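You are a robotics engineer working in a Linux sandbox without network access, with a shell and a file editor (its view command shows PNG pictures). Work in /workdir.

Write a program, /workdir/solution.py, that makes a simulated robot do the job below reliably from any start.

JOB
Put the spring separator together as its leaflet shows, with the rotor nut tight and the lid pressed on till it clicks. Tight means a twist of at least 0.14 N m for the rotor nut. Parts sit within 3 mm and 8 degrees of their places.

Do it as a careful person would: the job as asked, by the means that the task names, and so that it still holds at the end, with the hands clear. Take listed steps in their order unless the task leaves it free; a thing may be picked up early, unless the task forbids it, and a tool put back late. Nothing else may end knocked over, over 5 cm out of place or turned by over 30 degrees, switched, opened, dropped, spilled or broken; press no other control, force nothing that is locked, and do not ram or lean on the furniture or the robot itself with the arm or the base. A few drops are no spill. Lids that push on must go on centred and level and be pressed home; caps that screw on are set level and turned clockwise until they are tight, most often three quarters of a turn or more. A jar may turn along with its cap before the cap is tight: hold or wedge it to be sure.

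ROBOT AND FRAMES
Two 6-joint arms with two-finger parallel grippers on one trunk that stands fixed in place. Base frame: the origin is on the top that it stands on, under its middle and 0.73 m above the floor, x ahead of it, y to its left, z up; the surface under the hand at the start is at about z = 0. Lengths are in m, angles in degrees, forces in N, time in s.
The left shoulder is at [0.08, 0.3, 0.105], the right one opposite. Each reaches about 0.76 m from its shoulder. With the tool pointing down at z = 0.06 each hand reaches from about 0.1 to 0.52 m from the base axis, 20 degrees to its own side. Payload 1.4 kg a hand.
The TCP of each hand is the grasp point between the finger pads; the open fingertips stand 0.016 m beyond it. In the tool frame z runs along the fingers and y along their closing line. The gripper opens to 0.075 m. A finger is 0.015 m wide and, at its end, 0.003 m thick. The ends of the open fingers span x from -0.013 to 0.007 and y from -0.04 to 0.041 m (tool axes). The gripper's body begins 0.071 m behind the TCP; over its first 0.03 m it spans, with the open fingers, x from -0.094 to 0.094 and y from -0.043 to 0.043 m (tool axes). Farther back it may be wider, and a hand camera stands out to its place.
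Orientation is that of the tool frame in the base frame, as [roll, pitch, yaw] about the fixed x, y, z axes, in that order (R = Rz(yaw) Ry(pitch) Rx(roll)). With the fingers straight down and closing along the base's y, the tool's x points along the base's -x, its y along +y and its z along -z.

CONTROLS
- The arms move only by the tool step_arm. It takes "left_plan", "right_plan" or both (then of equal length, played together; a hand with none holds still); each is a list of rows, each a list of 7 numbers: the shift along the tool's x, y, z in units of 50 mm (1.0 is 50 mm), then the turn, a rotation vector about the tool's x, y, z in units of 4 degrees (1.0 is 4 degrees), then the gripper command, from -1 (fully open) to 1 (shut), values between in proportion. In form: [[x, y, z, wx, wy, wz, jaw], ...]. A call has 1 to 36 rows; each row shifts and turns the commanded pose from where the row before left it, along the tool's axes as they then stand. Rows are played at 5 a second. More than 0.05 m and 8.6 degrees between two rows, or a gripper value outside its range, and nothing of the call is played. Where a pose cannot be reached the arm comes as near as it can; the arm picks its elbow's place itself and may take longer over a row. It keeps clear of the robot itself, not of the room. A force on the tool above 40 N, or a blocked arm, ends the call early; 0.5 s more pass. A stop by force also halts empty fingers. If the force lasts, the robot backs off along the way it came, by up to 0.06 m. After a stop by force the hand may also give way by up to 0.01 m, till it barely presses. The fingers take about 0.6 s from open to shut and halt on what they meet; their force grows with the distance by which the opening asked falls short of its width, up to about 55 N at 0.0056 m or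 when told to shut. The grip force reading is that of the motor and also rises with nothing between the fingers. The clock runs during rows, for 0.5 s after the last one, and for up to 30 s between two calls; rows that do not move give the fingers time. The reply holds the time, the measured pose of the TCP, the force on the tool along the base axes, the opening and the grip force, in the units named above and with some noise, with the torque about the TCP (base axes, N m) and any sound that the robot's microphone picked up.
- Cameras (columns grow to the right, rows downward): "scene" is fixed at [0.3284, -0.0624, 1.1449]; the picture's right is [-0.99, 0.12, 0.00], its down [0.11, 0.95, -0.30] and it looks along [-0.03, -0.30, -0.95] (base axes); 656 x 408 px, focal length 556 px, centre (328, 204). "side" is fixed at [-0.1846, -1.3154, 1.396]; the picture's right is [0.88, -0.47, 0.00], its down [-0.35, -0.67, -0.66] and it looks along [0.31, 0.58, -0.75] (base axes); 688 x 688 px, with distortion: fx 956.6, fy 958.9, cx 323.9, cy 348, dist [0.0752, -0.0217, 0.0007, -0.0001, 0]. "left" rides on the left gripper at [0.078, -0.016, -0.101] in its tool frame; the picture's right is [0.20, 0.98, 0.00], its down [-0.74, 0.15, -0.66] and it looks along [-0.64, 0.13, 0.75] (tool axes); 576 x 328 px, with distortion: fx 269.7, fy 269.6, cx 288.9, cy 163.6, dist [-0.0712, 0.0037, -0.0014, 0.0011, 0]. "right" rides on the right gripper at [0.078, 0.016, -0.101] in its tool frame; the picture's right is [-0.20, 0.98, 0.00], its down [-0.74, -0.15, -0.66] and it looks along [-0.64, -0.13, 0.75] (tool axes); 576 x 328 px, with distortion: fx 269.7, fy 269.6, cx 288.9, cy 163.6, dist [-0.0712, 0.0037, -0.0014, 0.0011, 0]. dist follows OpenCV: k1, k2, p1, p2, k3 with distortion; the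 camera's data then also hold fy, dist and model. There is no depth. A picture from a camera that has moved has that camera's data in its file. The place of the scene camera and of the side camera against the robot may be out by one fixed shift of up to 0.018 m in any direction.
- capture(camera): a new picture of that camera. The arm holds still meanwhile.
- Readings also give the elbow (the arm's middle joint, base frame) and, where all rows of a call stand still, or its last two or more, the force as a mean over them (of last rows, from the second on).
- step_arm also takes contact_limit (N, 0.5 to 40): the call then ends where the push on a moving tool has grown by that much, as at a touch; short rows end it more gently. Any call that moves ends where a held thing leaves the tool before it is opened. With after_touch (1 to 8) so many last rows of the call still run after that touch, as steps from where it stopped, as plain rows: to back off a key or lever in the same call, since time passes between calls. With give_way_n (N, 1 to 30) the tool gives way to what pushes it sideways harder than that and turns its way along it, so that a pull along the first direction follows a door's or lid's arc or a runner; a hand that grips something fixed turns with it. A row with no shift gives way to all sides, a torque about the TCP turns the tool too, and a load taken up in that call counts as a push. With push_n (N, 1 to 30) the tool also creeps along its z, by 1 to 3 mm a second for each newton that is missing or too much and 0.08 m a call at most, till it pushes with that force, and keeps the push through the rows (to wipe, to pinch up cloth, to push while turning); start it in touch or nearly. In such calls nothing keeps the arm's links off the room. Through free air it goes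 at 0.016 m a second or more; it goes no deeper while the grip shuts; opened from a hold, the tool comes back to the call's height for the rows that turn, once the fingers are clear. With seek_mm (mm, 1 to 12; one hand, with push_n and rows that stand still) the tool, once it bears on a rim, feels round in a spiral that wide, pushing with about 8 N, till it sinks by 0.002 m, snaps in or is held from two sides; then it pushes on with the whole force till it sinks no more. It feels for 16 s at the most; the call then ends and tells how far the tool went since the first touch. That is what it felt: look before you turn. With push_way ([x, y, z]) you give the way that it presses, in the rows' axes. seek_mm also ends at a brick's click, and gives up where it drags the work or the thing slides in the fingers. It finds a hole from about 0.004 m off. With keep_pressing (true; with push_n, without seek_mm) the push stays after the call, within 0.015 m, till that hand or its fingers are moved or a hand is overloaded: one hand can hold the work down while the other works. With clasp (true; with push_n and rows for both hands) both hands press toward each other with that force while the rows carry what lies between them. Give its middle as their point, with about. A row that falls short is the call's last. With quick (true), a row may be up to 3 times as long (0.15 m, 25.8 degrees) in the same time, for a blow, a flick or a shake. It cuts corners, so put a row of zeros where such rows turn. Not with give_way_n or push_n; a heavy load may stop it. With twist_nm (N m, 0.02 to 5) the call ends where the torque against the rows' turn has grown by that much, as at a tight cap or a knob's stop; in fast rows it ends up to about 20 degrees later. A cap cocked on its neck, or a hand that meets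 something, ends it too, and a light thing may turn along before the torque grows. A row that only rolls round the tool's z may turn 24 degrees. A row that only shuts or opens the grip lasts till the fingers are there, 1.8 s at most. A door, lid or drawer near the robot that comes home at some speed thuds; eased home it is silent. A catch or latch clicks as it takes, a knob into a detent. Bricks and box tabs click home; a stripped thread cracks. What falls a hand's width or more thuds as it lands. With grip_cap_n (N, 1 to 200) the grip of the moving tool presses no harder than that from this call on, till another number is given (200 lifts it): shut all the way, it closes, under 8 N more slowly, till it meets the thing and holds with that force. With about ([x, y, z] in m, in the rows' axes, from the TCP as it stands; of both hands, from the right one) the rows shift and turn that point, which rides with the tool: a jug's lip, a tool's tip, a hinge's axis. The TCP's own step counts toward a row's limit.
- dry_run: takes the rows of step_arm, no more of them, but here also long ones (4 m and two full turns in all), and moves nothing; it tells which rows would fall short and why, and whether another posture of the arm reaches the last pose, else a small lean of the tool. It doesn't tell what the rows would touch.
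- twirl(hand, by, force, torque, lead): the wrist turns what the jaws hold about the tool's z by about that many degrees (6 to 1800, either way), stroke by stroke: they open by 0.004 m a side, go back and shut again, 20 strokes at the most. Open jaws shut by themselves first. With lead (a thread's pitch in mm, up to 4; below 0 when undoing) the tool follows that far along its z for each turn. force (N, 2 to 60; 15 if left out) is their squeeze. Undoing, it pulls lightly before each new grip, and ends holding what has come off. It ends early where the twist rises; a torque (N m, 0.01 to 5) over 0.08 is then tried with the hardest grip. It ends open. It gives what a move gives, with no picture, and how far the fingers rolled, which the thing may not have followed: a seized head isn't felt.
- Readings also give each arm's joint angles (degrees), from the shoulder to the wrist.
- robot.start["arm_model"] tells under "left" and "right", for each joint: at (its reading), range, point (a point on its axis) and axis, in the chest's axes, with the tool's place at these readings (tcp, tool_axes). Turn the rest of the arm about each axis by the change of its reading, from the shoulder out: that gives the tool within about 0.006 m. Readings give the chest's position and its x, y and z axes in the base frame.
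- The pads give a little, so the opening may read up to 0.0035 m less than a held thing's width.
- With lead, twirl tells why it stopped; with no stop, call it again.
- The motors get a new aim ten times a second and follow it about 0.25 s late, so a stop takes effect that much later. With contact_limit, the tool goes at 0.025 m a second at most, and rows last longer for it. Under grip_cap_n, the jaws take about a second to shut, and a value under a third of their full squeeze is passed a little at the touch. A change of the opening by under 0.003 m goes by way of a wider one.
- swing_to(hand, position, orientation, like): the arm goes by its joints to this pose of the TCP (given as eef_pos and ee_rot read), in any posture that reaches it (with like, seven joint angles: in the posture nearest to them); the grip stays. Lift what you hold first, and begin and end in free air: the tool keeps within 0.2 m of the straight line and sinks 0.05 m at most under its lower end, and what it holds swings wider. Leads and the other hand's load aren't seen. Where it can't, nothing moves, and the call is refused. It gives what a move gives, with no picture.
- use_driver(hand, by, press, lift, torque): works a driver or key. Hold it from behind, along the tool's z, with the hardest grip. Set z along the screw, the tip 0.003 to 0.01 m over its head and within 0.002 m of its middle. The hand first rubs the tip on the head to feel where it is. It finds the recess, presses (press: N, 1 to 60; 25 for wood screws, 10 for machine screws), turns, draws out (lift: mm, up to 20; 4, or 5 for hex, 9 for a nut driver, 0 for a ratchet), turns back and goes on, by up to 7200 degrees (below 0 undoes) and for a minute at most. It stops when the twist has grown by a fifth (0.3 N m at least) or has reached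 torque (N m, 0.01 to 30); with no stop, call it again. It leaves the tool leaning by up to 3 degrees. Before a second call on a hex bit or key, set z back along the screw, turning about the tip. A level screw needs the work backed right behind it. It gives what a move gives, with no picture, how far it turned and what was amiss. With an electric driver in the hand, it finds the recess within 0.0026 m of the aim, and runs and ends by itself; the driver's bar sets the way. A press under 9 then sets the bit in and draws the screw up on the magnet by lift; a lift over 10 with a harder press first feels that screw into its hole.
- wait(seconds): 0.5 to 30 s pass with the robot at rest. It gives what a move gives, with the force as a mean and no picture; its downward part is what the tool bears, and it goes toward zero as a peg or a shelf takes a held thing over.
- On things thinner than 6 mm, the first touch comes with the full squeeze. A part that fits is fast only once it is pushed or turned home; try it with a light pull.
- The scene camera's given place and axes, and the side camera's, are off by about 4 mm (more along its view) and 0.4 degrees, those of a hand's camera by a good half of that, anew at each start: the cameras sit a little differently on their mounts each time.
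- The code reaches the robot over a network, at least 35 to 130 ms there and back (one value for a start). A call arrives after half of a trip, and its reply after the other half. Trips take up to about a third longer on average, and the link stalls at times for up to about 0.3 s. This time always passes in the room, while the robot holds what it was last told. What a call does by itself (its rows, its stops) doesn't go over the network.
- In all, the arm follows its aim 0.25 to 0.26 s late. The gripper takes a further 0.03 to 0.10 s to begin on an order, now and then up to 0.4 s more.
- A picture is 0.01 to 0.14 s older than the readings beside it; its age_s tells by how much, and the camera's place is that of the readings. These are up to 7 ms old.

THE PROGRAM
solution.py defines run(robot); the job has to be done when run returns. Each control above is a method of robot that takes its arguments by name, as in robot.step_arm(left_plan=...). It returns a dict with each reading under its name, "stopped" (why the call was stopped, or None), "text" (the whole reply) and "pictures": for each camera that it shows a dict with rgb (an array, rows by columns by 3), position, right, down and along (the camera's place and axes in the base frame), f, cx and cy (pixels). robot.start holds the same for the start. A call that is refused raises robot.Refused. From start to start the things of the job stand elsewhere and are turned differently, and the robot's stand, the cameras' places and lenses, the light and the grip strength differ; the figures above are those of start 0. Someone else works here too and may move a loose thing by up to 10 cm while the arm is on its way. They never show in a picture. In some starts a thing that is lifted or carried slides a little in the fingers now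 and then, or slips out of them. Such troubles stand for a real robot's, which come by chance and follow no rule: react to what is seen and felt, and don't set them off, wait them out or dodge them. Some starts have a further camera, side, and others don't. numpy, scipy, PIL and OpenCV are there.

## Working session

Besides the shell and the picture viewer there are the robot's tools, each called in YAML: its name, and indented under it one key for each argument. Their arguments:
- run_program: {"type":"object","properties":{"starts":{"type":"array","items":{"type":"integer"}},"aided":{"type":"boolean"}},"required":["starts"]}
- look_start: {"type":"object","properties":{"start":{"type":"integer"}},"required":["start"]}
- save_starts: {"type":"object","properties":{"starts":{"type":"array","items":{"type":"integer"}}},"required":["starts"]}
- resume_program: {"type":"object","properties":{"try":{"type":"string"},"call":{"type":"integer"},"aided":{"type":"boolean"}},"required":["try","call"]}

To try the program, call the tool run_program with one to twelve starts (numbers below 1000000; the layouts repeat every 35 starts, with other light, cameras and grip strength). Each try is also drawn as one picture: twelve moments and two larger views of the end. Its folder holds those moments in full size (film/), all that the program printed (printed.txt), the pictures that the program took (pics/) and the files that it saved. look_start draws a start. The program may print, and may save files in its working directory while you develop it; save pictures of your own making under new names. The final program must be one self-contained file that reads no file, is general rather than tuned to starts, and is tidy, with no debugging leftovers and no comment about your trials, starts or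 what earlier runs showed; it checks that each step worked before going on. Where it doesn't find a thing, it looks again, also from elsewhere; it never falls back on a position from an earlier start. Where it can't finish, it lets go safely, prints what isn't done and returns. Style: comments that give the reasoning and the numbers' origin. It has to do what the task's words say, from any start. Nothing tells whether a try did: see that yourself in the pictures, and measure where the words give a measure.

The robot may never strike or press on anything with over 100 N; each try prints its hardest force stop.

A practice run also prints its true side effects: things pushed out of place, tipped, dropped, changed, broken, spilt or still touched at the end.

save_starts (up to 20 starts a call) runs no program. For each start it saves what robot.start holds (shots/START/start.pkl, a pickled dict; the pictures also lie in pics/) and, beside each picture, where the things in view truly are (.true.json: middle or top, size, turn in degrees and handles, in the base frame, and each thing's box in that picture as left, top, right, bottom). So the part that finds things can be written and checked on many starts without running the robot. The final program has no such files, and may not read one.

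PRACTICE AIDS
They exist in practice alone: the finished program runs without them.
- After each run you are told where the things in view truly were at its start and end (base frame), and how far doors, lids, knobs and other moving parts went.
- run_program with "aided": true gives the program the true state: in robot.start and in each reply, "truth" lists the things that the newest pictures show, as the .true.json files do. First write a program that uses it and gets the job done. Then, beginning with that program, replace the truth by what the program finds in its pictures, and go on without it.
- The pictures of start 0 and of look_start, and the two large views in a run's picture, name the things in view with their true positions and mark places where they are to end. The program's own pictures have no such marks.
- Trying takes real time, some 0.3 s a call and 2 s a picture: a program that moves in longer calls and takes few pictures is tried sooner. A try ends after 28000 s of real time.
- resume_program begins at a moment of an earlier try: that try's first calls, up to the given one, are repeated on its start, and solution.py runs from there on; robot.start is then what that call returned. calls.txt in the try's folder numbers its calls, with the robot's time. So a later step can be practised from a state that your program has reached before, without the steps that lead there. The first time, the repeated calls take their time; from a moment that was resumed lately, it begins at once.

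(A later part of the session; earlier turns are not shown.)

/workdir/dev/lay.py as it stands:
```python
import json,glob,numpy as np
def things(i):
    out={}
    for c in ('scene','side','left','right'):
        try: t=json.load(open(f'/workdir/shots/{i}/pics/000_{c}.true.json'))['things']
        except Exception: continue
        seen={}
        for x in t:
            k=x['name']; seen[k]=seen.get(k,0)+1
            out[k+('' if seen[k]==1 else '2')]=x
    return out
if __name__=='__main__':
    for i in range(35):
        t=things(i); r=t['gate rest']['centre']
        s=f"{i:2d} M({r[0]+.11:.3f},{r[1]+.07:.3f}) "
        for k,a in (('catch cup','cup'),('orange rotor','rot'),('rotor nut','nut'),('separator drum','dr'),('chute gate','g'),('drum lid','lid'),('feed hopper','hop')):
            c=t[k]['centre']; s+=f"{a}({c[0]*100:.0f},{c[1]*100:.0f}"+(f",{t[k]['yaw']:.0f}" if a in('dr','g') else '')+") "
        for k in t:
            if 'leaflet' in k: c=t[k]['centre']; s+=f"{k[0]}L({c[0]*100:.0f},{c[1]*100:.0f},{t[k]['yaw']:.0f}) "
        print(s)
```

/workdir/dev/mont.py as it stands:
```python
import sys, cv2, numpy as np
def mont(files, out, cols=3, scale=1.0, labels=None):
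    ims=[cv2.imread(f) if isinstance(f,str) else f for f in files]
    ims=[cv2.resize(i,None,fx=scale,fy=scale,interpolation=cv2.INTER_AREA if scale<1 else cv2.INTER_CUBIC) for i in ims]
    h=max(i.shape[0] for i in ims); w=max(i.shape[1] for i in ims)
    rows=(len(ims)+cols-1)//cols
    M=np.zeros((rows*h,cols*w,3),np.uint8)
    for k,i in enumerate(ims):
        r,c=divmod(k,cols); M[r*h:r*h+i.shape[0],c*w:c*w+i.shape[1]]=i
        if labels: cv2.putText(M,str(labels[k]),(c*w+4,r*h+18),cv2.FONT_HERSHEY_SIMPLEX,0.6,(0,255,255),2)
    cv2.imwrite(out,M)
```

```bash
cd /workdir; cat src/p4_arm.py src/p5_world.py
```

```text
# ---------------------------------------------------------------- cameras and arms

class FixedCamera:
    """The scene or side camera: up to 18 mm and about 0.4 degrees from its given place."""

    def __init__(self, name, picture):
        self.name = name
        self.given = frame([picture['right'], picture['down'], picture['along']], picture['position'])
        self.spread = np.array([10, 10, 10, 0.4, 0.4, 0.4])
        self.errors = np.zeros(6)

    def camera(self, joints, errors):
        return self.given @ motion(errors + 0 * joints)


def finger_points():
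    """One finger, with y counted outward from its pad: a plate, 12 mm wide and 3 thick at the tip.

    Its front edge is straight, its back slants at 45 degrees and it thickens
    toward the root, as side pictures of the gripper show.
    """
    points = []
    for z in (16, 13, 10, 6, 2, -3, -9, -16, -24, -32, -42, -52, -60):
        back = np.interp(-z, [-16, 32, 42], [-9, -58, -92])
        thick = np.interp(-z, [-16, 17, 52], [3, 10, 27])
        for x in np.linspace(back, 4, 2 + int((4 - back) / (5 if z > -10 else 10))):
            points += [(x, 0, z), (x, thick, z)]
    return np.array(points)


FINGER = finger_points()
TIP = 16       # the fingertips, beyond the TCP
WIDEST = 75    # the full opening
PALM = np.array([(x, y, -72, 15) for x in (-82, -58, -34, -10) for y in (-40, -14, 14, 40)]
                + [(-44, 0, z, 31) for z in (-100, -130, -160, -190)])
PALM_FACE = np.array([(x, y, z) for x in (-94, -4) for y in (-66, 66) for z in (-62, -90)])
# The post between the arms: a round foot, then a tube that leans back.
POLE = np.array([(0, 0, z, 54) for z in (10, 40)] + [(-0.36 * (z - 90), 0, z, 34) for z in range(90, 600, 35)])


class Chain:
    """The kinematics of one arm as its readings have them."""

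    def __init__(self, start, side):
        model, chest = start['arm_model'][side], np.array(start['chest position'])
        real = [i for i, (low, high) in enumerate(model['range']) if high > low]
        self.at, self.limits = np.array(model['at'])[real], np.array(model['range'])[real]
        self.points = P = 1000 * (np.array(model['point'])[real] + chest)
        self.axes = A = unit(np.array(model['axis'])[real])
        self.tool = frame(model['tool_axes'], np.array(model['tcp']) + chest)
        # A turning base, three parallel hinges, and two wrist axes that meet: this has a closed inverse.
        wrist = P[5] + A[5] * ((P[4] - P[5]) @ A[5])
        self.wrist = apply(inverse(self.tool), wrist[None])[0]
        out = unit((wrist - P[0]) * [1, 1, 0])
        across = np.cross(Z, out)
        self.shoulder = (P[1] - P[0]) @ out, P[1][2]
        self.links = [length(np.cross(P[i + 1] - P[i], across)) for i in (1, 2)]
        self.links.append(abs((wrist - P[3]) @ np.cross(across, A[4])))
        pointing = self.tool[:3, 2]
        self.signs = np.sign([A[0] @ Z, *(A[1:4] @ across), A[4] @ np.cross(pointing, across), A[5] @ pointing])
        self.zero = self.at - self.signs * self._angles(self.tool)
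        # Balls that hold the links, each with the joint that carries it; the wrist's motor stands out along its axis.
        balls = [(0, P[0] * [1, 1, 0] + h * Z, 42) for h in (30, 70, 110)]
        balls += [(i, P[i] + t * (P[i + 1] - P[i]), 38) for i in (1, 2) for t in np.linspace(0, 1, 7)]
        above = np.cross(unit(P[3] - P[2]), across)  # the forearm leaves the elbow 60 mm above this line
        balls += [(2, P[2] + t * (P[3] - P[2]) + 60 * (1 - t) * above, 38) for t in (0.15, 0.35, 0.55)]
        balls += [(3, wrist + d * unit(P[4] - wrist), 33) for d in (45, 75)]
        self.carriers, self.balls, self.radii = map(np.array, zip(*balls))

    def _angles(self, T):
        R = T[..., :3, :3]
        wrist = T[..., :3, 3] + R @ self.wrist - self.points[0] * [1, 1, 0]
        out = unit(wrist * [1, 1, 0])
        across, pointing = np.cross(Z, out), R[..., 2]
        pitch = np.arctan2((pointing * out).sum(-1), -pointing[..., 2])
        aside = np.arcsin(np.clip((pointing * across).sum(-1), -1, 1))
        upper, fore, last = self.links
        r = length(wrist[..., :2]) - last * np.sin(pitch) - self.shoulder[0]
        h = wrist[..., 2] + last * np.cos(pitch) - self.shoulder[1]
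        span = np.hypot(r, h)
        with np.errstate(invalid='ignore'):
            lift = np.arctan2(r, h) - np.arccos((upper ** 2 + span ** 2 - fore ** 2) / (2 * upper * span))
            elbow = np.arccos((span ** 2 - upper ** 2 - fore ** 2) / (2 * upper * fore))
        hinge = out * np.cos(pitch)[..., None] + Z * np.sin(pitch)[..., None]
        roll = np.arctan2((R[..., 1] * hinge).sum(-1), -(R[..., 0] * hinge).sum(-1))
        swing = np.arctan2(out[..., 1], out[..., 0])
        return np.degrees(np.stack([swing, lift, elbow, np.pi - pitch - lift - elbow, aside, roll], -1))

    def joints_for(self, T):
        """The joint angles for tool poses; NaN where the arm is too short."""
        return self.zero + self.signs * self._angles(T)

    def margin(self, joints):
        """Degrees to the nearest end of a joint."""
        return np.nan_to_num(np.minimum(joints - self.limits[:, 0], self.limits[:, 1] - joints).min(-1), nan=-99)

    def moved(self, joints):
        """How each link has moved since the start."""
        F = turn(self.axes, joints - self.at)
        F[..., :3, 3] = self.points - (F[..., :3, :3] @ self.points[..., None])[..., 0]
        for i in range(1, 6):
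            F[..., i, :, :] = F[..., i - 1, :, :] @ F[..., i, :, :]
        return F

    def forward(self, joints):
        return self.moved(joints)[..., 5, :, :] @ self.tool

    def loads(self, joints):
        """The torque of the arm's own weight on each joint (N m), from rough masses of the links."""
        F, P = self.moved(joints), self.points
        masses = np.array([0, 1.2, 1.0, 0.45, 0.4, 0.7])
        middles = np.vstack([(P[:-1] + P[1:]) / 2, apply(self.tool, np.array([[-40.0, 0, -100]]))])
        middles, points = (apply(F, p[:, None])[..., 0, :] for p in (middles, P))
        beyond = np.triu(np.ones((6, 6))) * masses
        levers = beyond @ middles - beyond.sum(1)[:, None] * points
        axes = (F[..., :3, :3] @ self.axes[..., None])[..., 0]
        return (axes * np.cross(levers, -9.81e-3 * Z)).sum(-1)


class Arm:
    """An arm with what is known of its errors. Poses here are true ones; the robot gets them as it reads them."""

    # The errors, with how large they may be: the foot's shift and tilt, each
    # joint's zero, how much it gives per N m, and the camera's seat on the hand.
    FOOT, ZERO, GIVE, SEAT = slice(0, 6), slice(6, 12), slice(12, 18), slice(18, 24)
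    spread = np.array([6, 6, 3, 0.6, 0.6, 0.01,
                       1, 1, 1, 3, 3, 3,
                       0.001, 0.1, 0.1, 0.4, 0.4, 0.4,
                       2, 2, 2, 0.4, 0.4, 0.4])

    def __init__(self, robot, side):
        self.robot, self.name = robot, side
        self.chain = Chain(robot.start, side)
        picture = robot.start['pictures'][side]
        self.seat = inverse(self.chain.tool) @ frame(
            [picture['right'], picture['down'], picture['along']], picture['position'])
        lens = self.seat[:3, 3] - 12 * self.seat[:3, 2]
        stalk = [(*(lens * [t, t, 1]), 8) for t in (0, 0.2, 0.4, 0.6)]
        self.body = np.vstack([PALM, stalk, [(*lens, 21)]])
        self.foot = self.chain.points[0] * [1, 1, 0]
        self.errors = np.zeros(len(self.spread))
        self.gap = WIDEST   # the opening that is asked for
        self.load = None    # the thing in the fingers
        self.grip = None    # and its pose in the tool's frame
        self.read(robot.start)
        self.aim = self.chain.forward(self.joints)  # the pose that the motors are told

    def read(self, reply):
        self.reply = reply
        R = Rotation.from_euler('xyz', reply[self.name + '_ee_rot'], degrees=True).as_matrix()
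        self.joints = self.chain.joints_for(frame(R.T, reply[self.name + '_eef_pos']))
        self.opening = 1000 * reply[self.name + '_opening']
        self.force = np.array(reply[self.name + '_ft_force'])

    def _bent(self, joints, errors):
        return joints + errors[..., self.ZERO] + errors[..., self.GIVE] * self.chain.loads(joints)

    def _stand(self, errors):
        return shift(self.foot) @ motion(errors[..., self.FOOT]) @ shift(-self.foot)

    def tool(self, joints, errors=None):
        errors = self.errors if errors is None else errors
        return self._stand(errors) @ self.chain.forward(self._bent(joints, errors))

    def camera(self, joints, errors):
        return self.tool(joints, errors) @ self.seat @ motion(errors[..., self.SEAT])

    @property
    def pose(self):
        return self.tool(self.joints)

    @property
    def eye(self):
        """The camera's pose in the tool's frame."""
        return self.seat @ motion(self.errors[self.SEAT])

    def joints_for(self, T):
        """The readings at which the tool truly is at T."""
        bent = self.chain.joints_for(inverse(self._stand(self.errors)) @ T)
        known = np.nan_to_num(bent)
        joints = known
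        for _ in range(3):
            joints = joints + known - self._bent(joints, self.errors)
        return joints + 0 * bent

    def link_balls(self, joints):
        F = self._stand(self.errors) @ self.chain.moved(self._bent(joints, self.errors))
        return apply(F[..., self.chain.carriers, :, :], self.chain.balls[:, None])[..., 0, :]

    @staticmethod
    def fingers(gap):
        one = FINGER + gap / 2 * Y
        return one, one * [1, -1, 1]

    def hand(self, gap):
        """Balls (x, y, z, radius) that stand for the hand, in the tool's frame."""
        points = np.vstack(self.fingers(gap))
        return np.vstack([np.c_[points, np.zeros(len(points))], self.body])

    def balls(self):
        """The same for the whole arm as it stands, in the base frame."""
        hand = self.hand(self.opening)
        return np.vstack([np.c_[apply(self.pose, hand[:, :3]), hand[:, 3]],
                          np.c_[self.link_balls(self.joints), self.chain.radii]])

    def play(self, path, **options):
        """Go through these joint readings, one a row; tells whether the last was reached without a stop."""
        poses = np.vstack([self.aim[None], self.chain.forward(np.reshape(path, (-1, 6)))])
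        steps = twist_of(inverse(poses[:-1]) @ poses[1:]) / [50, 50, 50, 4, 4, 4]
        rows = np.c_[steps, np.full(len(steps), 1 - 2 * self.gap / WIDEST)].tolist()
        for first in range(0, len(rows), 36):
            self.read(self.robot.step_arm(**{self.name + '_plan': rows[first:first + 36]}, **options))
            if self.reply['stopped'] or any('out of reach' in key for key in self.reply):
                self.aim = self.chain.forward(self.joints)
                return False
        self.aim = poses[-1]
        return True

    def joint_line(self, start, end, step=30):
        """Readings from `start` to `end`, so close that no row goes over `step` mm or 7 degrees."""
        poses = self.chain.forward(np.linspace(start, end, 21))
        moves = twist_of(inverse(poses[:-1]) @ poses[1:])
        count = 20 * max(length(moves[:, :3]).max() / step, length(moves[:, 3:]).max() / 7)
        return np.linspace(start, end, int(count) + 2)[1:]


# ---------------------------------------------------------------- what is where

# How sure a place is, as a shift and a turn about the base axes.
STANDING = np.array([30, 30, 0.2, 0.2, 0.2, 30])   # flat on the table, anywhere
PROPPED = np.array([30, 30, 4, 8, 8, 30])          # perhaps on the edge of something
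LEEWAY = np.array([1, 1, 1, 1.5, 1.5, 1.5])        # added when searching, in case of a nudge
WOBBLE = np.array([0.2, 0.2, 0.2, 0.06, 0.06, 0.06])  # what the arm's error model leaves unexplained


class Spot:
    """One place of a thing, from being put there until being moved. Its pictures stay true for the arms' errors."""

    def __init__(self, pose, spread):
        self.pose, self.first, self.spread = pose, pose, spread
        self.seen_by = set()
        own = np.kron(np.eye(2), pose[:3, :3])
        self.firmness = own.T @ np.diag(1 / spread ** 2.0) @ own


class Thing:
    def __init__(self, name, shape, colour, period, lies=np.eye(4)):
        """It looks the same after a turn by `period` (0 if round); `lies` is how it rests on the table."""
        self.name, self.shape, self.colour, self.period, self.lies = name, shape, colour, period, lies
        self.spot = None
        self.seated = False
        self.let_downs = []  # places where it was expected and wasn't

    @property
    def pose(self):
        return self.spot.pose

    @property
    def middle(self):
        return apply(self.pose, self.shape.middle[None])[0]


def adjoint(T):
    """Takes a small twist in T's own frame to the frame that T is given in."""
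    R = T[:3, :3]
    return np.block([[R, np.radians(np.cross(T[:3, 3], R.T).T)], [np.zeros((3, 3)), R]])


class Survey:
    """All fits so far, solved together for the places of the things and the errors of the cameras and arms."""

    def __init__(self, rigs):
        self.rigs, self.spots, self.sightings = rigs, [], []
        self.solve()

    @staticmethod
    def _whitened(fit):
        """The fit as six equations of unit noise, root @ twist = target, allowing for the camera's wobble."""
        A = adjoint(inverse(fit.pose))
        keep = inverse(np.eye(6) + fit.H @ A @ np.diag(WOBBLE ** 2) @ A.T)
        values, vectors = np.linalg.eigh(keep @ fit.H)
        roots = np.sqrt(np.maximum(values, 1e-4))
        return roots[:, None] * vectors.T, vectors.T @ keep @ fit.b / roots

    def surprise(self, fit, spot):
        """Chi squared of the fit against what was known; about 6 if the thing is still at this spot."""
        root, target = self._whitened(fit)
        miss = target - root @ twist_of(inverse(fit.view.pose @ fit.pose) @ spot.pose)
        return miss @ np.linalg.solve(np.eye(6) + root @ self.doubt(fit.view, spot) @ root.T, miss)

    def add(self, fit, spot):
        if spot not in self.spots:
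            self.spots.append(spot)
        self.sightings.append((fit.view.rig, fit.view.joints, spot, fit.pose, *self._whitened(fit)))
        self.solve()
        fit.view.refresh()

    def _columns(self, owner):
        first = 0
        for other in self.rigs + self.spots:
            size = 6 if isinstance(other, Spot) else len(other.errors)
            if other is owner:
                return np.arange(first, first + size)
            first += size

    @staticmethod
    def _offsets(rig, joints, places, seen):
        """The twist from each fit to where the survey has the thing, and its change with the rig's errors."""
        errors = rig.errors + 1e-3 * np.eye(len(rig.errors) + 1)[:, None, 1:]
        twists = twist_of(inverse(rig.camera(joints, errors) @ seen) @ places)
        return twists[0], np.moveaxis(twists[1:] - twists[0], 0, -1) / 1e-3

    def solve(self, rounds=2):
        size = sum(len(rig.errors) for rig in self.rigs) + 6 * len(self.spots)
        columns = {owner: self._columns(owner) for owner in self.rigs + self.spots}
        for lap in range(rounds):
            H, b = np.zeros((size, size)), np.zeros(size)
            for spot in self.spots:
                H[np.ix_(columns[spot], columns[spot])] = spot.firmness
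                b[columns[spot]] = spot.firmness @ twist_of(inverse(spot.pose) @ spot.first)
            for rig in self.rigs:
                H[columns[rig], columns[rig]] = 1 / rig.spread ** 2
                b[columns[rig]] = -rig.errors / rig.spread ** 2
                own = [sighting for sighting in self.sightings if sighting[0] is rig]
                if not own:
                    continue
                _, joints, spots, seen, roots, wanted = zip(*own)
                offsets, slopes = self._offsets(rig, np.array(joints), np.array([s.pose for s in spots]), np.array(seen))
                for i, (spot, root, target) in enumerate(zip(spots, roots, wanted)):
                    miss = target - root @ offsets[i]
                    J = np.hstack([root @ slopes[i], root])
                    # A fit that disagrees with all the rest is a wrong one; a new one gets its say first.
                    fresh = lap == 0 and own[i] is self.sightings[-1]
                    weight = 1 if fresh else 1 / (1 + miss @ miss / 30)
                    both = np.r_[columns[rig], columns[spot]]
                    H[np.ix_(both, both)] += weight * J.T @ J
                    b[both] += weight * J.T @ miss
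            self.covariance = inverse(H)
            step = self.covariance @ b
            for rig in self.rigs:
                rig.errors = rig.errors + step[columns[rig]]
            for spot in self.spots:
                spot.pose = spot.pose @ motion(step[columns[spot]])

    def doubt(self, view, spot):
        """The covariance of a spot's pose as this view should see it, in the thing's frame."""
        seen = view.from_base @ spot.pose
        slopes = self._offsets(view.rig, view.joints[None], spot.pose, seen)[1][0]
        A, rig = adjoint(inverse(seen)), self._columns(view.rig)
        doubt = A @ np.diag(WOBBLE ** 2) @ A.T
        if spot not in self.spots:
            return doubt + slopes @ self.covariance[np.ix_(rig, rig)] @ slopes.T + inverse(spot.firmness)
        J, both = np.hstack([slopes, np.eye(6)]), np.r_[rig, self._columns(spot)]
        return doubt + J @ self.covariance[np.ix_(both, both)] @ J.T
```

```bash
cd /workdir; cat src/p6_look.py src/p7_plan.py src/p9_debug.py dev/exp1.py dev/build.sh
```

```text
class World:
    """The things on the table and the robot's ways of looking at them."""

    def __init__(self, robot):
        self.robot = robot
        self.arms = [Arm(robot, 'right'), Arm(robot, 'left')]
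        pictures = robot.start['pictures']
        self.cameras = [FixedCamera(name, pictures[name]) for name in ('scene', 'side') if name in pictures]
        self.survey = Survey(self.arms + self.cameras)
        self.base = Thing('base', base_shape(), 'grey', 360)
        self.cup = Thing('catch cup', cup_shape(), 'blue', 0)
        self.rotor = Thing('rotor', rotor_shape(), 'orange', 90)
        self.nut = Thing('rotor nut', nut_shape(), 'steel', 0)
        self.drum = Thing('drum', drum_shape(), 'cream', 360)
        self.gate = Thing('chute gate', gate_shape(), 'black', 360, lies=motion([-18.5, 0, 5.8, 0, 90, 0]))
        self.lid = Thing('lid', lid_shape(), 'blue', 0)
        self.hopper = Thing('hopper', hopper_shape(), 'orange', 0)
        self.rest = Thing('gate rest', rest_shape(), 'wood', 180)
        self.leaflets = [Thing('leaflet', leaflet_shape(), 'paper', 360) for _ in range(2)]
        self.parts = [self.cup, self.rotor, self.nut, self.drum, self.gate, self.lid, self.hopper]

    @property
    def things(self):
        return [thing for thing in [self.base, self.rest] + self.leaflets + self.parts if thing.spot]

    def view(self, rig, picture=None):
        """A picture, with the robot's own parts marked in it."""
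        picture = picture or self.robot.capture(camera=rig.name)['pictures'][rig.name]
        joints = np.zeros(6)
        if rig in self.arms:
            # The picture's own pose is given ten times as finely as the tool's.
            taken = frame([picture['right'], picture['down'], picture['along']], picture['position'])
            joints = rig.chain.joints_for(taken @ inverse(rig.seat))
        view = View(picture, rig, joints)
        balls = np.vstack([POLE] + [arm.balls() for arm in self.arms if arm is not rig])
        view.cover_balls(apply(view.from_base, balls[:, :3]), balls[:, 3] + 6)
        if rig in self.arms:
            for finger in rig.fingers(rig.opening):
                view.cover_block(apply(inverse(rig.eye), finger), 5)
            view.cover_block(apply(inverse(rig.eye), PALM_FACE), 5)
        return view

    def others(self, view, thing):
        """What may hide the thing in this view."""
        placed = [(other, other.pose) for other in self.things]
        placed += [(arm.load, arm.pose @ arm.grip) for arm in self.arms if arm.load]
        return [(other.shape, view.from_base @ place) for other, place in placed if other is not thing]

    def note(self, thing, fit, spot):
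        thing.spot = spot
        spot.seen_by.add(fit.view.rig)
        self.survey.add(fit, spot)

    def track(self, view, thing):
        """Fit a thing where it should be. If it is plainly not there, forget its place."""
        spot = thing.spot
        pose, others = view.from_base @ spot.pose, self.others(view, thing)
        share = view.outline(thing.shape, pose, others)[3]
        if share < 0.15 or (view.rig in self.arms and length(pose[:3, 3]) > 450):
            return None
        fit = view.find_near(thing, pose, others, self.survey.doubt(view, spot) + np.diag(LEEWAY ** 2))
        log('track', view.rig.name, thing.name, 'share %.2f' % share, fit and 'merit %.2f chi %.1f' % (fit.merit, self.survey.surprise(fit, spot)))
        if fit and fit.merit > 0.36:
            if self.survey.surprise(fit, spot) < 40:
                self.note(thing, fit, spot)
                return fit
            if thing in self.parts and share > 0.5:  # it has been nudged
                self.note(thing, fit, Spot(shift((view.pose @ fit.pose - spot.pose)[:3, 3] * [1, 1, 0]) @ spot.pose, spot.spread))
                return fit
        elif share > 0.7 and thing in self.parts and not thing.seated:
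            thing.let_downs.append(thing.middle)
            thing.spot = None
        return None

    def search(self, view, thing):
        """Look all over the picture for a thing whose place isn't known."""
        others = self.others(view, thing)
        if thing in self.leaflets:  # they stand in a row at the back, facing the robot
            seeds, reach, swing, spread = [(500, y, 0) for y in range(-500, 601, 100)], 70, 6, PROPPED
        else:
            seeds, reach, swing = view.blobs(thing, others)[:6], max(20, 0.7 * thing.shape.radius), 180
            spread = PROPPED if thing is self.gate else STANDING
        found = []
        for seed in seeds:
            score, place = view.find_on_table(thing, shift(seed) @ thing.lies, others, reach, swing)
            if score < 0.4 or self.overlaps(thing, place):
                continue
            spot = Spot(place, spread)
            fit = view.align(thing, view.from_base @ place, others, self.survey.doubt(view, spot), score)
            if fit:
                middle = apply(place, thing.shape.middle[None])
                tried = sum(length(middle - old)[0] < 15 for old in thing.let_downs)
                found.append((fit.merit * min(1, 0.4 + 0.7 * fit.share) * 0.85 ** tried, (fit, spot)))
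        merit, best = best_of(found + [(0, None)])
        log('search', view.rig.name, thing.name, np.sort([f[0] for f in found])[::-1].round(2), best and best[1].pose[:3, 3].round())
        if merit > (0.3 if thing in self.leaflets else 0.4):
            self.note(thing, *best)

    def overlaps(self, thing, place):
        """Whether the thing would stand in another there, or on an arm's mounting plate."""
        middle = apply(place, thing.shape.middle[None])[0]
        if any((np.abs(middle - arm.foot)[:2] < (42, 105)).all() for arm in self.arms):
            return True
        if thing in self.leaflets:
            return any(other.spot and length(other.middle - middle) < 400 for other in self.leaflets)
        return any(other is not thing and not (thing is self.gate and other is self.base)
                   and length((other.middle - middle)[:2]) < 25 for other in self.things)

    def look(self, rig, picture=None, search=False):
        """Take a picture and bring all places up to date by it."""
        view = self.view(rig, picture)
        view.fits = {thing: self.track(view, thing) for thing in self.things if thing not in self.leaflets}
        if search:
            # Of two things of one colour, the one whose model doesn't fit the other comes first.
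            for thing in (*self.leaflets, self.base, self.drum, self.lid, self.cup, self.rotor, self.hopper,
                          self.rest, self.gate, self.nut):
                if not thing.spot and not any(arm.load is thing for arm in self.arms):
                    self.search(view, thing)
        return view


# ---------------------------------------------------------------- getting about

ROOMY = 40  # clearances beyond this are all the same


class Planner:
    """Finds postures and ways that keep an arm clear of everything known."""

    def __init__(self, world):
        self.world = world

    def clearance(self, arm, joints, gap=None, load=None, grip=None, skip=()):
        """For each posture, the least distance of the arm, and of a load held at `grip`, from anything else."""
        hand = arm.hand(arm.gap if gap is None else gap)
        if load:
            points = apply(grip, load.shape.points[::6])
            hand = np.vstack([hand, np.c_[points, np.zeros(len(points))]])
        links, fixed = arm.link_balls(joints), arm.chain.carriers < 2
        points = np.concatenate([apply(arm.tool(joints), hand[:, :3]), links[:, ~fixed]], 1).astype(np.float32)
        radii = np.broadcast_to(np.r_[hand[:, 3], arm.chain.radii[~fixed]], points.shape[:2])
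        room = np.minimum(points[..., 2] - radii + 4, ROOMY)  # the fingertips may go close to the table
        for thing in self.world.things:
            if thing in skip or thing is load:
                continue
            shape, local = thing.shape, apply(inverse(thing.pose).astype(np.float32), points)
            padding = 8 * (thing in self.world.leaflets)  # seen only from afar
            near = np.maximum(shape.low - local, local - shape.high).max(-1) - radii - padding < room
            room[near] = np.minimum(room[near], shape.distance(local[near]) - radii[near] - padding)
        room = room.min(1)
        # The robot itself: the post, the other arm, and this arm's own foot and upper arm.
        some = (radii[0] > 0) | (np.arange(radii.shape[1]) % 8 == 0)
        balls = np.vstack([POLE] + [other.balls()[-len(other.body) - len(other.chain.radii):]
                                    for other in self.world.arms if other is not arm])
        apart = length(points[:, some, None] - balls[:, :3]) - balls[:, 3] - radii[:, some, None]
        some[len(hand):] = False
        own = length(points[:, some, None] - links[:, None, fixed]) - arm.chain.radii[fixed] - radii[:, some, None]
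        return np.minimum(room, np.minimum(apart.min((1, 2)), own.min((1, 2))))

    def way(self, arm, goal):
        """The readings, row by row, of a clear way to the goal: straight if it can be, else raised or drawn in."""
        def room(joints):
            return self.clearance(arm, joints, load=arm.load, grip=arm.grip)

        start = arm.joints
        ends = room(np.array([start, goal]))
        raised = [np.array([0, -lift, 0, 0, 0, 0]) for lift in (0, 8, 18, 32)]
        routes = [[start, start + a, goal + b, goal] for a in raised for b in raised]
        routes += [[start, start + a, np.r_[start[0], DRAWN_IN, start[5]], np.r_[goal[0], DRAWN_IN, goal[5]], goal + b, goal]
                   for a in raised[:3] for b in raised[:3]]
        routes.sort(key=lambda route: np.abs(np.diff(route, axis=0)[:, :4]).max(1).sum())
        best = (-np.inf, None)
        for route in routes:
            path = np.vstack([arm.joint_line(a, b, 15) for a, b in zip(route, route[1:])])
            # Near its ends a way can't have much more room than they have.
            tips = arm.tool(np.vstack([start, path]))[:, :3, 3]
            gone = np.cumsum(length(np.diff(tips, axis=0)))
            wanted = np.minimum(25, np.minimum(ends[0] - 3 + 0.3 * gone, ends[1] - 3 + 0.3 * (gone[-1] - gone)))
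            best = best_of([best, ((room(path) - wanted).min(), route)])
            if best[0] >= 0:
                break
        if best[0] < -8:
            raise Setback('there is no clear way for the %s arm' % arm.name)
        route = best[1]
        return np.vstack([arm.joint_line(a, b) for a, b in zip(route, route[1:])] + [goal])

    def vantages(self, arm, target, distance, least=20):
        """Postures from which the hand's camera has the target between the picture's edge and the fingertips."""
        heading = np.degrees(np.arctan2(*(target - arm.foot)[1::-1]))
        leans = motion([(0, 0, 0, aside, -out, 0) for out in (-15, 0, 15, 30, 45) for aside in (-20, 0, 20)])
        turns = turn(Z, heading) @ leans[:, None] @ turn(Z, np.arange(-120, 121, 20)) @ DOWN
        spot = apply(arm.eye, distance * unit(np.array([[0, -0.3, 1]])))[0]
        joints = arm.joints_for((shift(target) @ turns @ shift(-spot)).reshape(-1, 4, 4))
        joints = joints[arm.chain.margin(joints) > 3]
        eyes = arm.camera(joints, arm.errors)[:, :3, 3]
        joints = joints[angle_between(unit(eyes - target), Z) < 55]
        return joints[self.clearance(arm, joints, load=arm.load, grip=arm.grip) > least]


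DRAWN_IN = np.array([-25, 125, 55, 90])  # shoulder, elbow and wrist with the hand high and near the arm's foot


# DEBUG
import pickle, time, traceback
np.set_printoptions(linewidth=200, suppress=True, precision=2)
VERBOSE = True
def log(*a):
    if VERBOSE: print(*a)

class Recorder:
    def __init__(s, robot):
        s.robot, s.start, s.Refused, s.calls = robot, robot.start, robot.Refused, []
    def __getattr__(s, name):
        def call(**k):
            try:
                r = getattr(s.robot, name)(**k)
            except s.Refused as e:
                s.calls.append((name, k, str(e))); raise
            c = dict(r); c['pictures'] = {n: {**p, 'rgb': cv2.imencode('.png', p['rgb'])[1]} for n, p in r.get('pictures', {}).items()}
            s.calls.append((name, k, c))
            return r
        return call
    def save(s):
        pickle.dump((s.start, s.calls), open('rec.pkl', 'wb'))

def run(robot):
    if hasattr(robot, 'replay'): return main(robot)
    robot = Recorder(robot)
    try: main(robot)
    except Exception: print(traceback.format_exc())
    robot.save()
def main(robot):
    global VERBOSE
    w=World(robot); P=Planner(w); a=w.arms[0]
    def rep(tag):
        print(tag,'t',a.reply['t'],'q-aim',a.joints-a.chain.joints_for(a.aim),'pos-aim',(a.chain.forward(a.joints)-a.aim)[:3,3],'F',a.force,a.reply['stopped'])
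    print(a.tool(np.r_[0,DRAWN_IN,0]))
    for c in w.cameras: w.look(c,robot.start['pictures'][c.name],search=True)
    VERBOSE=False
    a.play([a.joints]*3); rep('rest')
    J=P.vantages(a,w.base.middle,210,35); print(len(J))
    pick=[np.argmin(np.abs(J-a.joints).max(1))]
    for _ in range(6): pick.append(np.argmax(length((J[:,None]-J[pick])*[1,1,1,1,1,0.5]).min(1)))
    for q in sorted(J[pick],key=lambda q:q[5]):
        a.play(P.way(a,q)); rep('view'); v=w.look(a); print('   ',q,{t.name:round(float(f.merit),2) for t,f in v.fits.items() if f})
    print(a.errors)
    # free spot
    best=max(((P.clearance(a,a.joints_for(shift([x,y,46])@turn(Z,np.degrees(np.arctan2(y+300,x-60)))@DOWN)[None],20)[0]-abs(np.hypot(x-60,y+300)-330)/20,x,y) for x in range(150,400,20) for y in range(-300,50,20)))
    print(best); _,x,y=best
    T=shift([x,y,76])@turn(Z,np.degrees(np.arctan2(y+300,x-60)))@DOWN
    a.gap=20; a.play(P.way(a,a.joints_for(T))); rep('over')
    for i in range(2): a.play([a.joints_for(T)]*2); rep('rest')
    for ax in (X,Y,Z):
        for d in (1,2,3,4,5,4,3,2,1,0):
            a.play([a.joints_for(shift(d*T[:3,:3]@ax)@T)]); rep('step %s %d'%(ax,d))
    for amp in (6,3,1.5):
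        q=a.joints_for(T); a.play([q+s*amp*0.2*np.array([1,1,1,2,2,2])*0.7**k for k,s in enumerate([1,1,-1,-1,1,1,-1,-1,1,1,-1,-1])]+[q]); rep('dither')
    for z in range(70,0,-4):
        a.play([a.joints_for(shift([0,0,z-76])@T)]); rep('down %d true %.1f'%(z,a.pose[2,3]))
    a.play(a.joints_for(between(shift([0,0,-70])@T,T,np.linspace(0,1,6)))); rep('up')
    for lim in (4,8,15):
        a.play(a.joints_for(between(T,shift([0,0,-76])@T,np.linspace(0,1,30))),contact_limit=lim); rep('touch %.1f'%a.pose[2,3]); print(a.reply['text'])
        q=a.joints.copy(); a.play([q]*3); rep('rest %.1f'%a.pose[2,3])
        a.play(a.joints_for(between(a.pose,T,np.linspace(0,1,6)))); rep('up')
    a.play(a.joints_for(between(T,shift([0,0,-55])@T,np.linspace(0,1,6)))); rep('near')
    q=a.joints.copy(); a.play([q]*15,push_n=8); rep('push %.1f'%a.pose[2,3]); print(a.reply['text'])
    a.play([q]*3); rep('rest %.1f'%a.pose[2,3])
    a.play(a.joints_for(between(a.tool(q),T,np.linspace(0,1,6)))); rep('up')
#!/bin/bash
cd /workdir; cat src/p[0-9]*.py $1 > dev/sol.py; cp dev/sol.py solution.py
```

View /workdir/runs/007_start2/film.png

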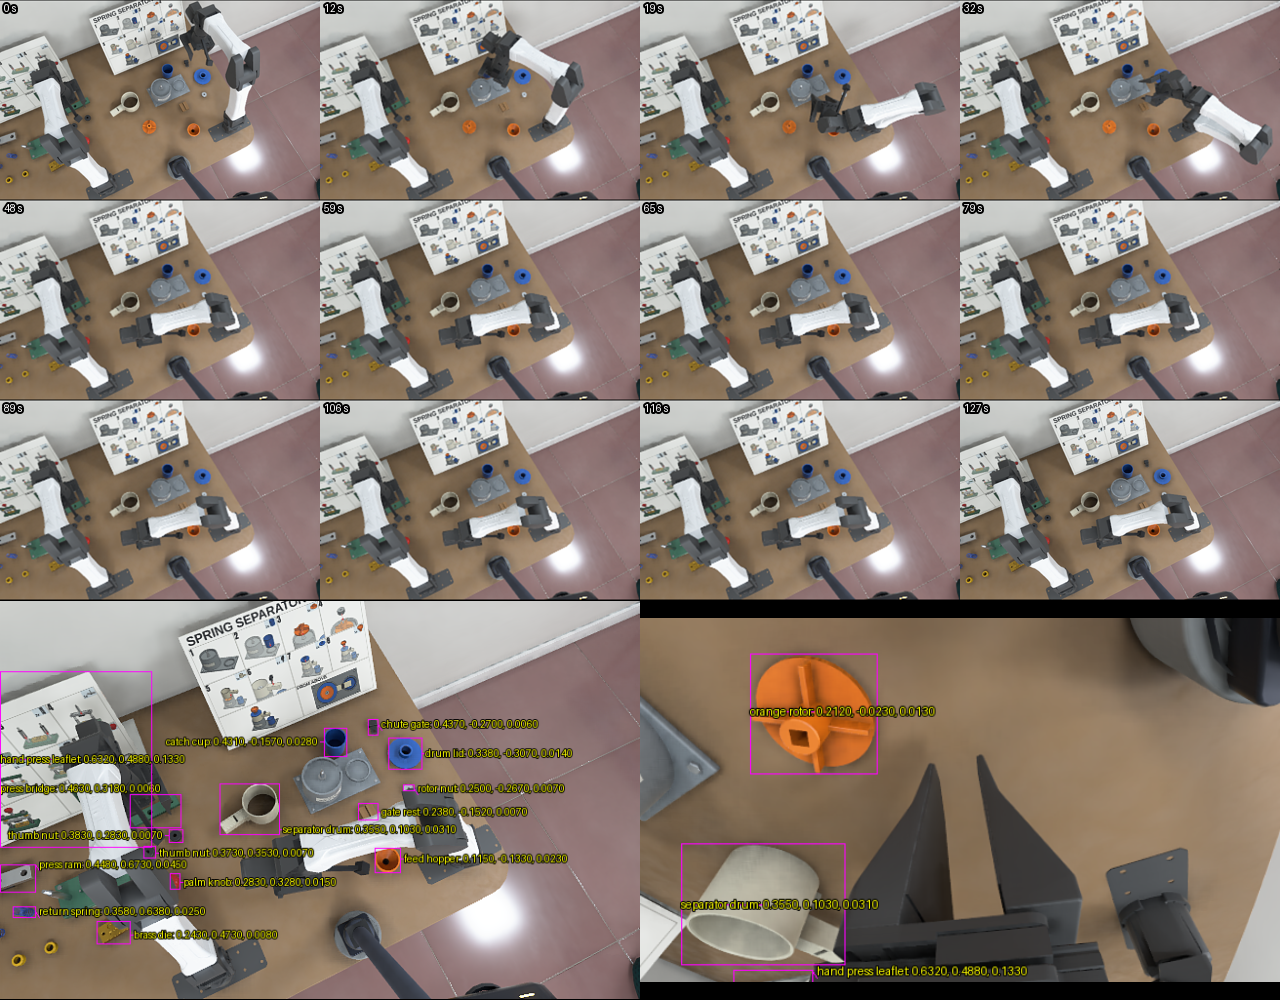

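```bash
cd /workdir; ls runs/007_start2 runs/007_start2/film; cat runs/007_start2/calls.txt | head -30; python3 dev/lay.py; cat dev/util.py
```

```text
runs/007_start2:
calls.txt
film
film.png
pics
printed.txt
solution.py

runs/007_start2/film:
00_0s.png
01_12s.png
02_19s.png
03_32s.png
04_48s.png
05_59s.png
06_65s.png
07_79s.png
08_89s.png
09_106s.png
10_116s.png
11_127s.png
1 7.1 s step_arm
2 12.5 s step_arm
3 12.6 s capture
4 15.3 s step_arm
5 15.4 s capture
6 18.6 s step_arm
7 18.7 s capture
8 24.6 s step_arm
9 24.7 s capture
10 28.3 s step_arm
11 28.4 s capture
12 31.7 s step_arm
13 31.8 s capture
14 34.7 s step_arm
15 34.8 s capture
16 42.3 s step_arm
17 43.3 s step_arm
18 44.5 s step_arm
19 45.3 s step_arm
20 46.1 s step_arm
21 46.9 s step_arm
22 47.7 s step_arm
23 48.5 s step_arm
24 49.4 s step_arm
25 50.2 s step_arm
26 51.0 s step_arm
27 51.8 s step_arm
28 52.6 s step_arm
29 53.5 s step_arm
30 54.3 s step_arm
 0 M(0.348,-0.382) cup(35,-26) rot(22,-22) nut(16,-42) dr(46,-16,78) g(44,-36,-162) lid(19,-57) hop(40,-59) hL(63,19,-90) 
 1 M(0.348,-0.082) cup(16,-16) rot(26,6) nut(43,-11) dr(47,8,-83) g(37,-34,25) lid(23,-31) hop(26,-3) sL(63,-12,-90) hL(63,49,-90) 
 2 M(0.348,-0.082) cup(43,-16) rot(22,4) nut(25,-27) dr(36,10,101) g(44,-27,-15) lid(34,-31) hop(12,-13) sL(63,-12,-90) hL(63,49,-90) 
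 3 M(0.298,-0.032) cup(38,2) rot(10,7) nut(34,17) dr(42,18,-91) g(13,-14,-16) lid(24,-21) hop(40,-10) sL(58,-7,-90) hL(58,54,-90) 
 4 M(0.348,-0.082) cup(48,-32) rot(17,-2) nut(18,-11) dr(34,9,57) g(15,-22,-51) lid(25,-36) hop(36,-32) sL(63,-12,-90) hL(63,49,-90) 
 5 M(0.298,-0.032) cup(40,-13) rot(26,6) nut(38,1) dr(41,14,-96) g(44,-6,-18) lid(31,-28) hop(43,-28) sL(58,-8,-91) hL(58,54,-90) 
 6 M(0.348,-0.082) cup(45,-20) rot(22,1) nut(24,11) dr(37,10,13) g(14,-20,32) lid(28,-32) hop(47,-32) sL(63,-12,-91) hL(63,49,-90) 
 7 M(0.348,-0.382) cup(43,-31) rot(20,-17) nut(47,-11) dr(38,-18,85) g(29,-26,55) lid(35,-60) hop(14,-54) hL(63,19,-90) sL(62,-46,-92) 
 8 M(0.298,-0.032) cup(38,-11) rot(19,13) nut(22,3) dr(39,12,-117) g(43,-23,89) lid(26,-26) hop(7,-13) sL(58,-7,-90) hL(58,54,-90) 
 9 M(0.298,-0.032) cup(32,-25) rot(18,18) nut(36,15) dr(39,6,-1) g(42,-2,-150) lid(18,-20) hop(12,4) sL(58,-7,-90) hL(58,54,-90) 
10 M(0.298,-0.032) cup(20,1) rot(21,19) nut(21,9) dr(39,11,54) g(39,-1,53) lid(20,-23) hop(32,-28) sL(58,-8,-89) hL(58,54,-90) 
11 M(0.298,-0.082) cup(31,-34) rot(23,10) nut(2,-16) dr(38,-1,-79) g(24,-12,0) lid(10,-14) hop(31,-23) sL(58,-12,-90) hL(58,49,-90) 
12 M(0.298,-0.032) cup(38,-6) rot(26,12) nut(26,4) dr(41,7,-93) g(12,-10,-176) lid(15,1) hop(4,-14) sL(58,-7,-91) hL(58,54,-90) 
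13 M(0.348,-0.082) cup(28,2) rot(45,-10) nut(26,11) dr(42,1,-176) g(40,-33,18) lid(29,-30) hop(13,-9) sL(63,-14,-90) hL(63,49,-90) 
14 M(0.298,-0.032) cup(48,20) rot(7,-11) nut(22,-17) dr(38,1,-94) g(15,10,167) lid(24,-26) hop(38,-27) sL(56,-10,-91) hL(58,54,-90) 
15 M(0.348,-0.082) cup(46,-12) rot(28,7) nut(59,13) dr(41,11,110) g(22,-26,48) lid(12,-14) hop(43,-28) sL(63,-12,-90) hL(63,49,-90) 
16 M(0.348,-0.032) cup(45,-4) rot(15,16) nut(22,2) dr(40,21,-178) g(43,-21,-60) lid(33,-22) hop(45,-13) hL(63,54,-90) sL(63,-2,-89) 
17 M(0.298,-0.032) cup(20,0) rot(17,14) nut(43,-3) dr(37,17,-153) g(31,-23,-124) lid(42,-25) hop(18,-18) sL(58,-7,-90) hL(58,54,-90) 
18 M(0.348,-0.282) cup(44,-30) rot(19,-19) nut(22,-30) dr(36,-14,103) g(36,-38,-12) lid(18,-46) hop(43,-45) sL(62,-31,-89) hL(63,29,-90) 
19 M(0.348,-0.132) cup(26,-35) rot(45,5) nut(16,-32) dr(41,-6,-175) g(28,-10,0) lid(19,-6) hop(44,-30) hL(63,44,-90) sL(62,-10,-86) 
20 M(0.348,-0.182) cup(45,-35) rot(47,-16) nut(14,-38) dr(32,-9,-130) g(17,-22,84) lid(24,-35) hop(35,-33) sL(63,-22,-90) hL(63,39,-90) 
21 M(0.348,-0.032) cup(43,-8) rot(21,15) nut(27,0) dr(39,11,-2) g(24,-23,-90) lid(42,-32) hop(31,-24) sL(63,-7,-89) hL(63,54,-90) 
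22 M(0.298,-0.132) cup(38,-14) rot(26,12) nut(18,-14) dr(39,-2,92) g(38,-32,108) lid(5,-12) hop(19,-36) sL(58,-17,-91) hL(58,44,-90) 
23 M(0.348,-0.082) cup(30,7) rot(23,-6) nut(42,-7) dr(47,7,-94) g(22,12,-81) lid(17,-25) hop(48,-31) sL(63,-12,-90) hL(63,49,-90) 
24 M(0.348,-0.132) cup(46,-38) rot(31,8) nut(12,-24) dr(44,2,2) g(48,-26,-163) lid(26,-32) hop(40,-28) sL(63,-17,-90) hL(63,44,-90) 
25 M(0.348,-0.182) cup(30,0) rot(18,-13) nut(34,-11) dr(46,-5,-86) g(40,8,-149) lid(18,-38) hop(43,-47) hL(63,39,-90) 
26 M(0.348,-0.082) cup(46,-12) rot(27,11) nut(31,-0) dr(46,2,-83) g(10,-8,-140) lid(37,-28) hop(48,-26) sL(63,-12,-90) hL(63,49,-90) 
27 M(0.348,-0.032) cup(44,-25) rot(31,8) nut(23,5) dr(45,2,-93) g(21,-4,-156) lid(28,-24) hop(42,-12) sL(63,-7,-90) hL(63,54,-90) 
28 M(0.298,-0.032) cup(38,-12) rot(6,-13) nut(21,-19) dr(35,9,4) g(6,10,174) lid(32,-21) hop(38,-1) sL(57,-5,-87) hL(58,54,-90) 
29 M(0.348,-0.182) cup(25,-14) rot(22,-5) nut(17,-19) dr(45,-14,-86) g(14,-32,81) lid(18,-44) hop(42,-49) hL(63,39,-90) 
30 M(0.348,-0.082) cup(45,-23) rot(21,4) nut(38,-31) dr(39,11,-133) g(17,-21,-158) lid(28,-34) hop(33,-23) hL(63,49,-90) sL(63,-10,-91) 
31 M(0.298,-0.032) cup(39,-4) rot(18,14) nut(31,10) dr(34,21,-175) g(14,-11,96) lid(20,0) hop(41,-21) hL(58,54,-90) sL(58,-2,-91) 
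32 M(0.348,-0.032) cup(45,-6) rot(20,7) nut(29,-31) dr(44,11,-97) g(27,-21,-138) lid(38,-26) hop(10,-12) sL(62,-5,-88) hL(63,54,-90) 
33 M(0.348,-0.182) cup(43,-31) rot(44,-17) nut(27,-30) dr(36,-2,-128) g(34,-42,-118) lid(22,-39) hop(46,-42) hL(63,39,-90) 
34 M(0.298,-0.032) cup(38,-28) rot(7,-16) nut(19,-4) dr(36,10,105) g(23,8,-24) lid(25,-24) hop(36,-18) sL(58,-11,-91) hL(58,54,-90) 
import sys,pickle,time; sys.path.insert(0,'/workdir/dev')
from sol import *
from mont import mont
from lay import things as true_things
np.set_printoptions(linewidth=200,suppress=True,precision=2)
class Fake:
    def __init__(s,i): s.start=pickle.load(open(f'/workdir/shots/{i}/start.pkl','rb'))
    def capture(s,camera): return s.start
NAMES={'catch cup':'catch cup','rotor':'orange rotor','rotor nut':'rotor nut','drum':'separator drum','chute gate':'chute gate','lid':'drum lid','hopper':'feed hopper','gate rest':'gate rest'}
def true_place(T,name):
    if name=='base':
        r=T['gate rest']['centre']; return shift([1000*r[0]+110,1000*r[1]+70,0])@turn(Z,-90)
    t=T[NAMES[name]]; c=1000*np.array(t['centre']); R=turn(Z,t['yaw'])
    if name=='chute gate': return shift(c)@R@turn(Y,t['tilt'])@shift([0,0,-18.5])
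    return shift(c*[1,1,0])@R@shift([-32*(name=='drum'),0,0])
def true_leaflets(T):
    return [shift(1000*np.array(t['centre'])*[1,1,0])@turn(Z,t['yaw']+90)@shift([-96.5,0,0]) for k,t in T.items() if 'leaflet' in k]
def draw(view,items,scale=2,mask=True):
    im=view.rgb[...,::-1].astype(np.uint8).copy()
    if mask: m=view.robot_depth<FAR; im[m]=im[m]//2+np.uint8([60,0,60])
    im=cv2.resize(im,None,fx=scale,fy=scale,interpolation=cv2.INTER_CUBIC)
    for k,(sh,P) in enumerate(items):
        _,uv,_,_=view.outline(sh,P,[o for j,o in enumerate(items) if j!=k])
        for u in uv: cv2.circle(im,tuple(np.round(((u+0.5)*scale-0.5)*16).astype(int)),12,(0,255,0),-1,cv2.LINE_AA,4)
    return im
```

```bash
cd /workdir; find . -name "*.pkl" -not -path "./shots/*" | xargs ls -la; ls runs/007_start2/pics | head -30; tail -30 runs/007_start2/printed.txt | cut -c1-400; ls runs/005_start5 runs/006_start12
```

```text
-rw-r--r-- 1 agent agent     9562 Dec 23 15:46 ./dev/Cs5.pkl
-rw-r--r-- 1 agent agent    13754 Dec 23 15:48 ./dev/ba5.pkl
-rw-r--r-- 1 agent agent    13994 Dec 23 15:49 ./dev/ba5b.pkl
-rw-r--r-- 1 agent agent  1908265 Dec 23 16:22 ./dev/hues.pkl
-rw-r--r-- 1 agent agent 82893721 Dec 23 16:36 ./dev/t4.pkl
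-rw-r--r-- 1 agent agent 33602930 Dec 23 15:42 ./runs/005_start5/right.pkl
-rw-r--r-- 1 agent agent 14230013 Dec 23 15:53 ./runs/006_start12/left.pkl
-rw-r--r-- 1 agent agent  3418703 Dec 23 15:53 ./runs/006_start12/right.pkl
000_left.json
000_left.png
000_right.json
000_right.png
000_scene.json
000_scene.png
000_side.json
000_side.png
005_right.json
005_right.png
007_right.json
007_right.png
010_right.json
010_right.png
013_right.json
013_right.png
015_right.json
015_right.png
018_right.json
018_right.png
020_right.json
020_right.png
chest position: [0.0001, 0.0002, 0.1049]
chest axes: [[1.0, 0.0, 0.0], [0.0, 1.0, 0.0], [0.0, 0.0, 1.0]]
rest 15.8 t 116.9 q-aim [-0.15 -0.05  0.    0.06 -0.08 -0.25] pos-aim [ 0.7 -0.4  0.3] F [-1.1  0.   1.6] None
up t 118.7 q-aim [ 0.02  0.15  0.94 -0.77 -0.13 -0.32] pos-aim [-0.6  -1.04 -4.75] F [-0.2 -0.7 -2. ] None
near t 120.5 q-aim [-0.22  0.07 -0.02 -0.21 -0.18 -0.37] pos-aim [ 1.27  0.5  -0.56] F [-1.8 -2.1  1.6] None
push 15.7 t 124.1 q-aim [ 0.07 -0.25  1.43 -1.87 -0.06  0.06] pos-aim [-0.5  0.5 -5.1] F [0.2 4.2 9.2] None
t: 124.1
left_eef_pos: [0.3972, 0.2965, 0.1266]
left_ee_rot: [-179.7, -1.4, 179.9]
left_ft_force: [0.3, -0.3, 0.5]
left_mean force: [-0.06, 0.01, 0.11]
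left_ft_torque: [-0.03, -0.01, 0.02]
left_opening: 0.0749
left_gripper_force: 0.0
left_joint angles: [0.4, 26.0, 0.0, 72.4, 83.0, 89.7, 0.3]
left_elbow: [0.1959, 0.2991, 0.3418]
right_eef_pos: [0.1655, 0.0128, 0.0216]
right_ee_rot: [179.3, -3.3, -103.3]
right_ft_force: [0.2, 4.2, 9.2]
right_mean force: [0.33, 3.69, 8.5]
right_ft_torque: [-0.03, -0.08, 0.01]
right_opening: 0.0201
right_gripper_force: 0.1
right_joint angles: [71.8, 29.0, 0.0, 92.6, 61.8, 89.6, -4.9]
right_elbow: [0.1061, -0.1601, 0.3359]
right joints allow a turn about the tool's z of: [130.0, -110.0]
chest position: [0.0001, 0.0002, 0.1049]
chest axes: [[1.0, 0.0, 0.0], [0.0, 1.0, 0.0], [0.0, 0.0, 1.0]]
rest 15.7 t 125.3 q-aim [ 0.07 -0.25  1.43 -1.87 -0.06  0.06] pos-aim [-0.5  0.5 -5.1] F [0.  3.3 8.9] None
up t 127.1 q-aim [-0.21  0.49  4.83 -4.98 -0.23 -0.35] pos-aim [ -0.    -2.64 -23.85] F [-2.3 -4.1 -3.4] None
runs/005_start5:
calls.txt
film
film.png
pics
printed.txt
right.pkl
solution.py

runs/006_start12:
calls.txt
film
film.png
left.pkl
pics
printed.txt
right.pkl
solution.py
```

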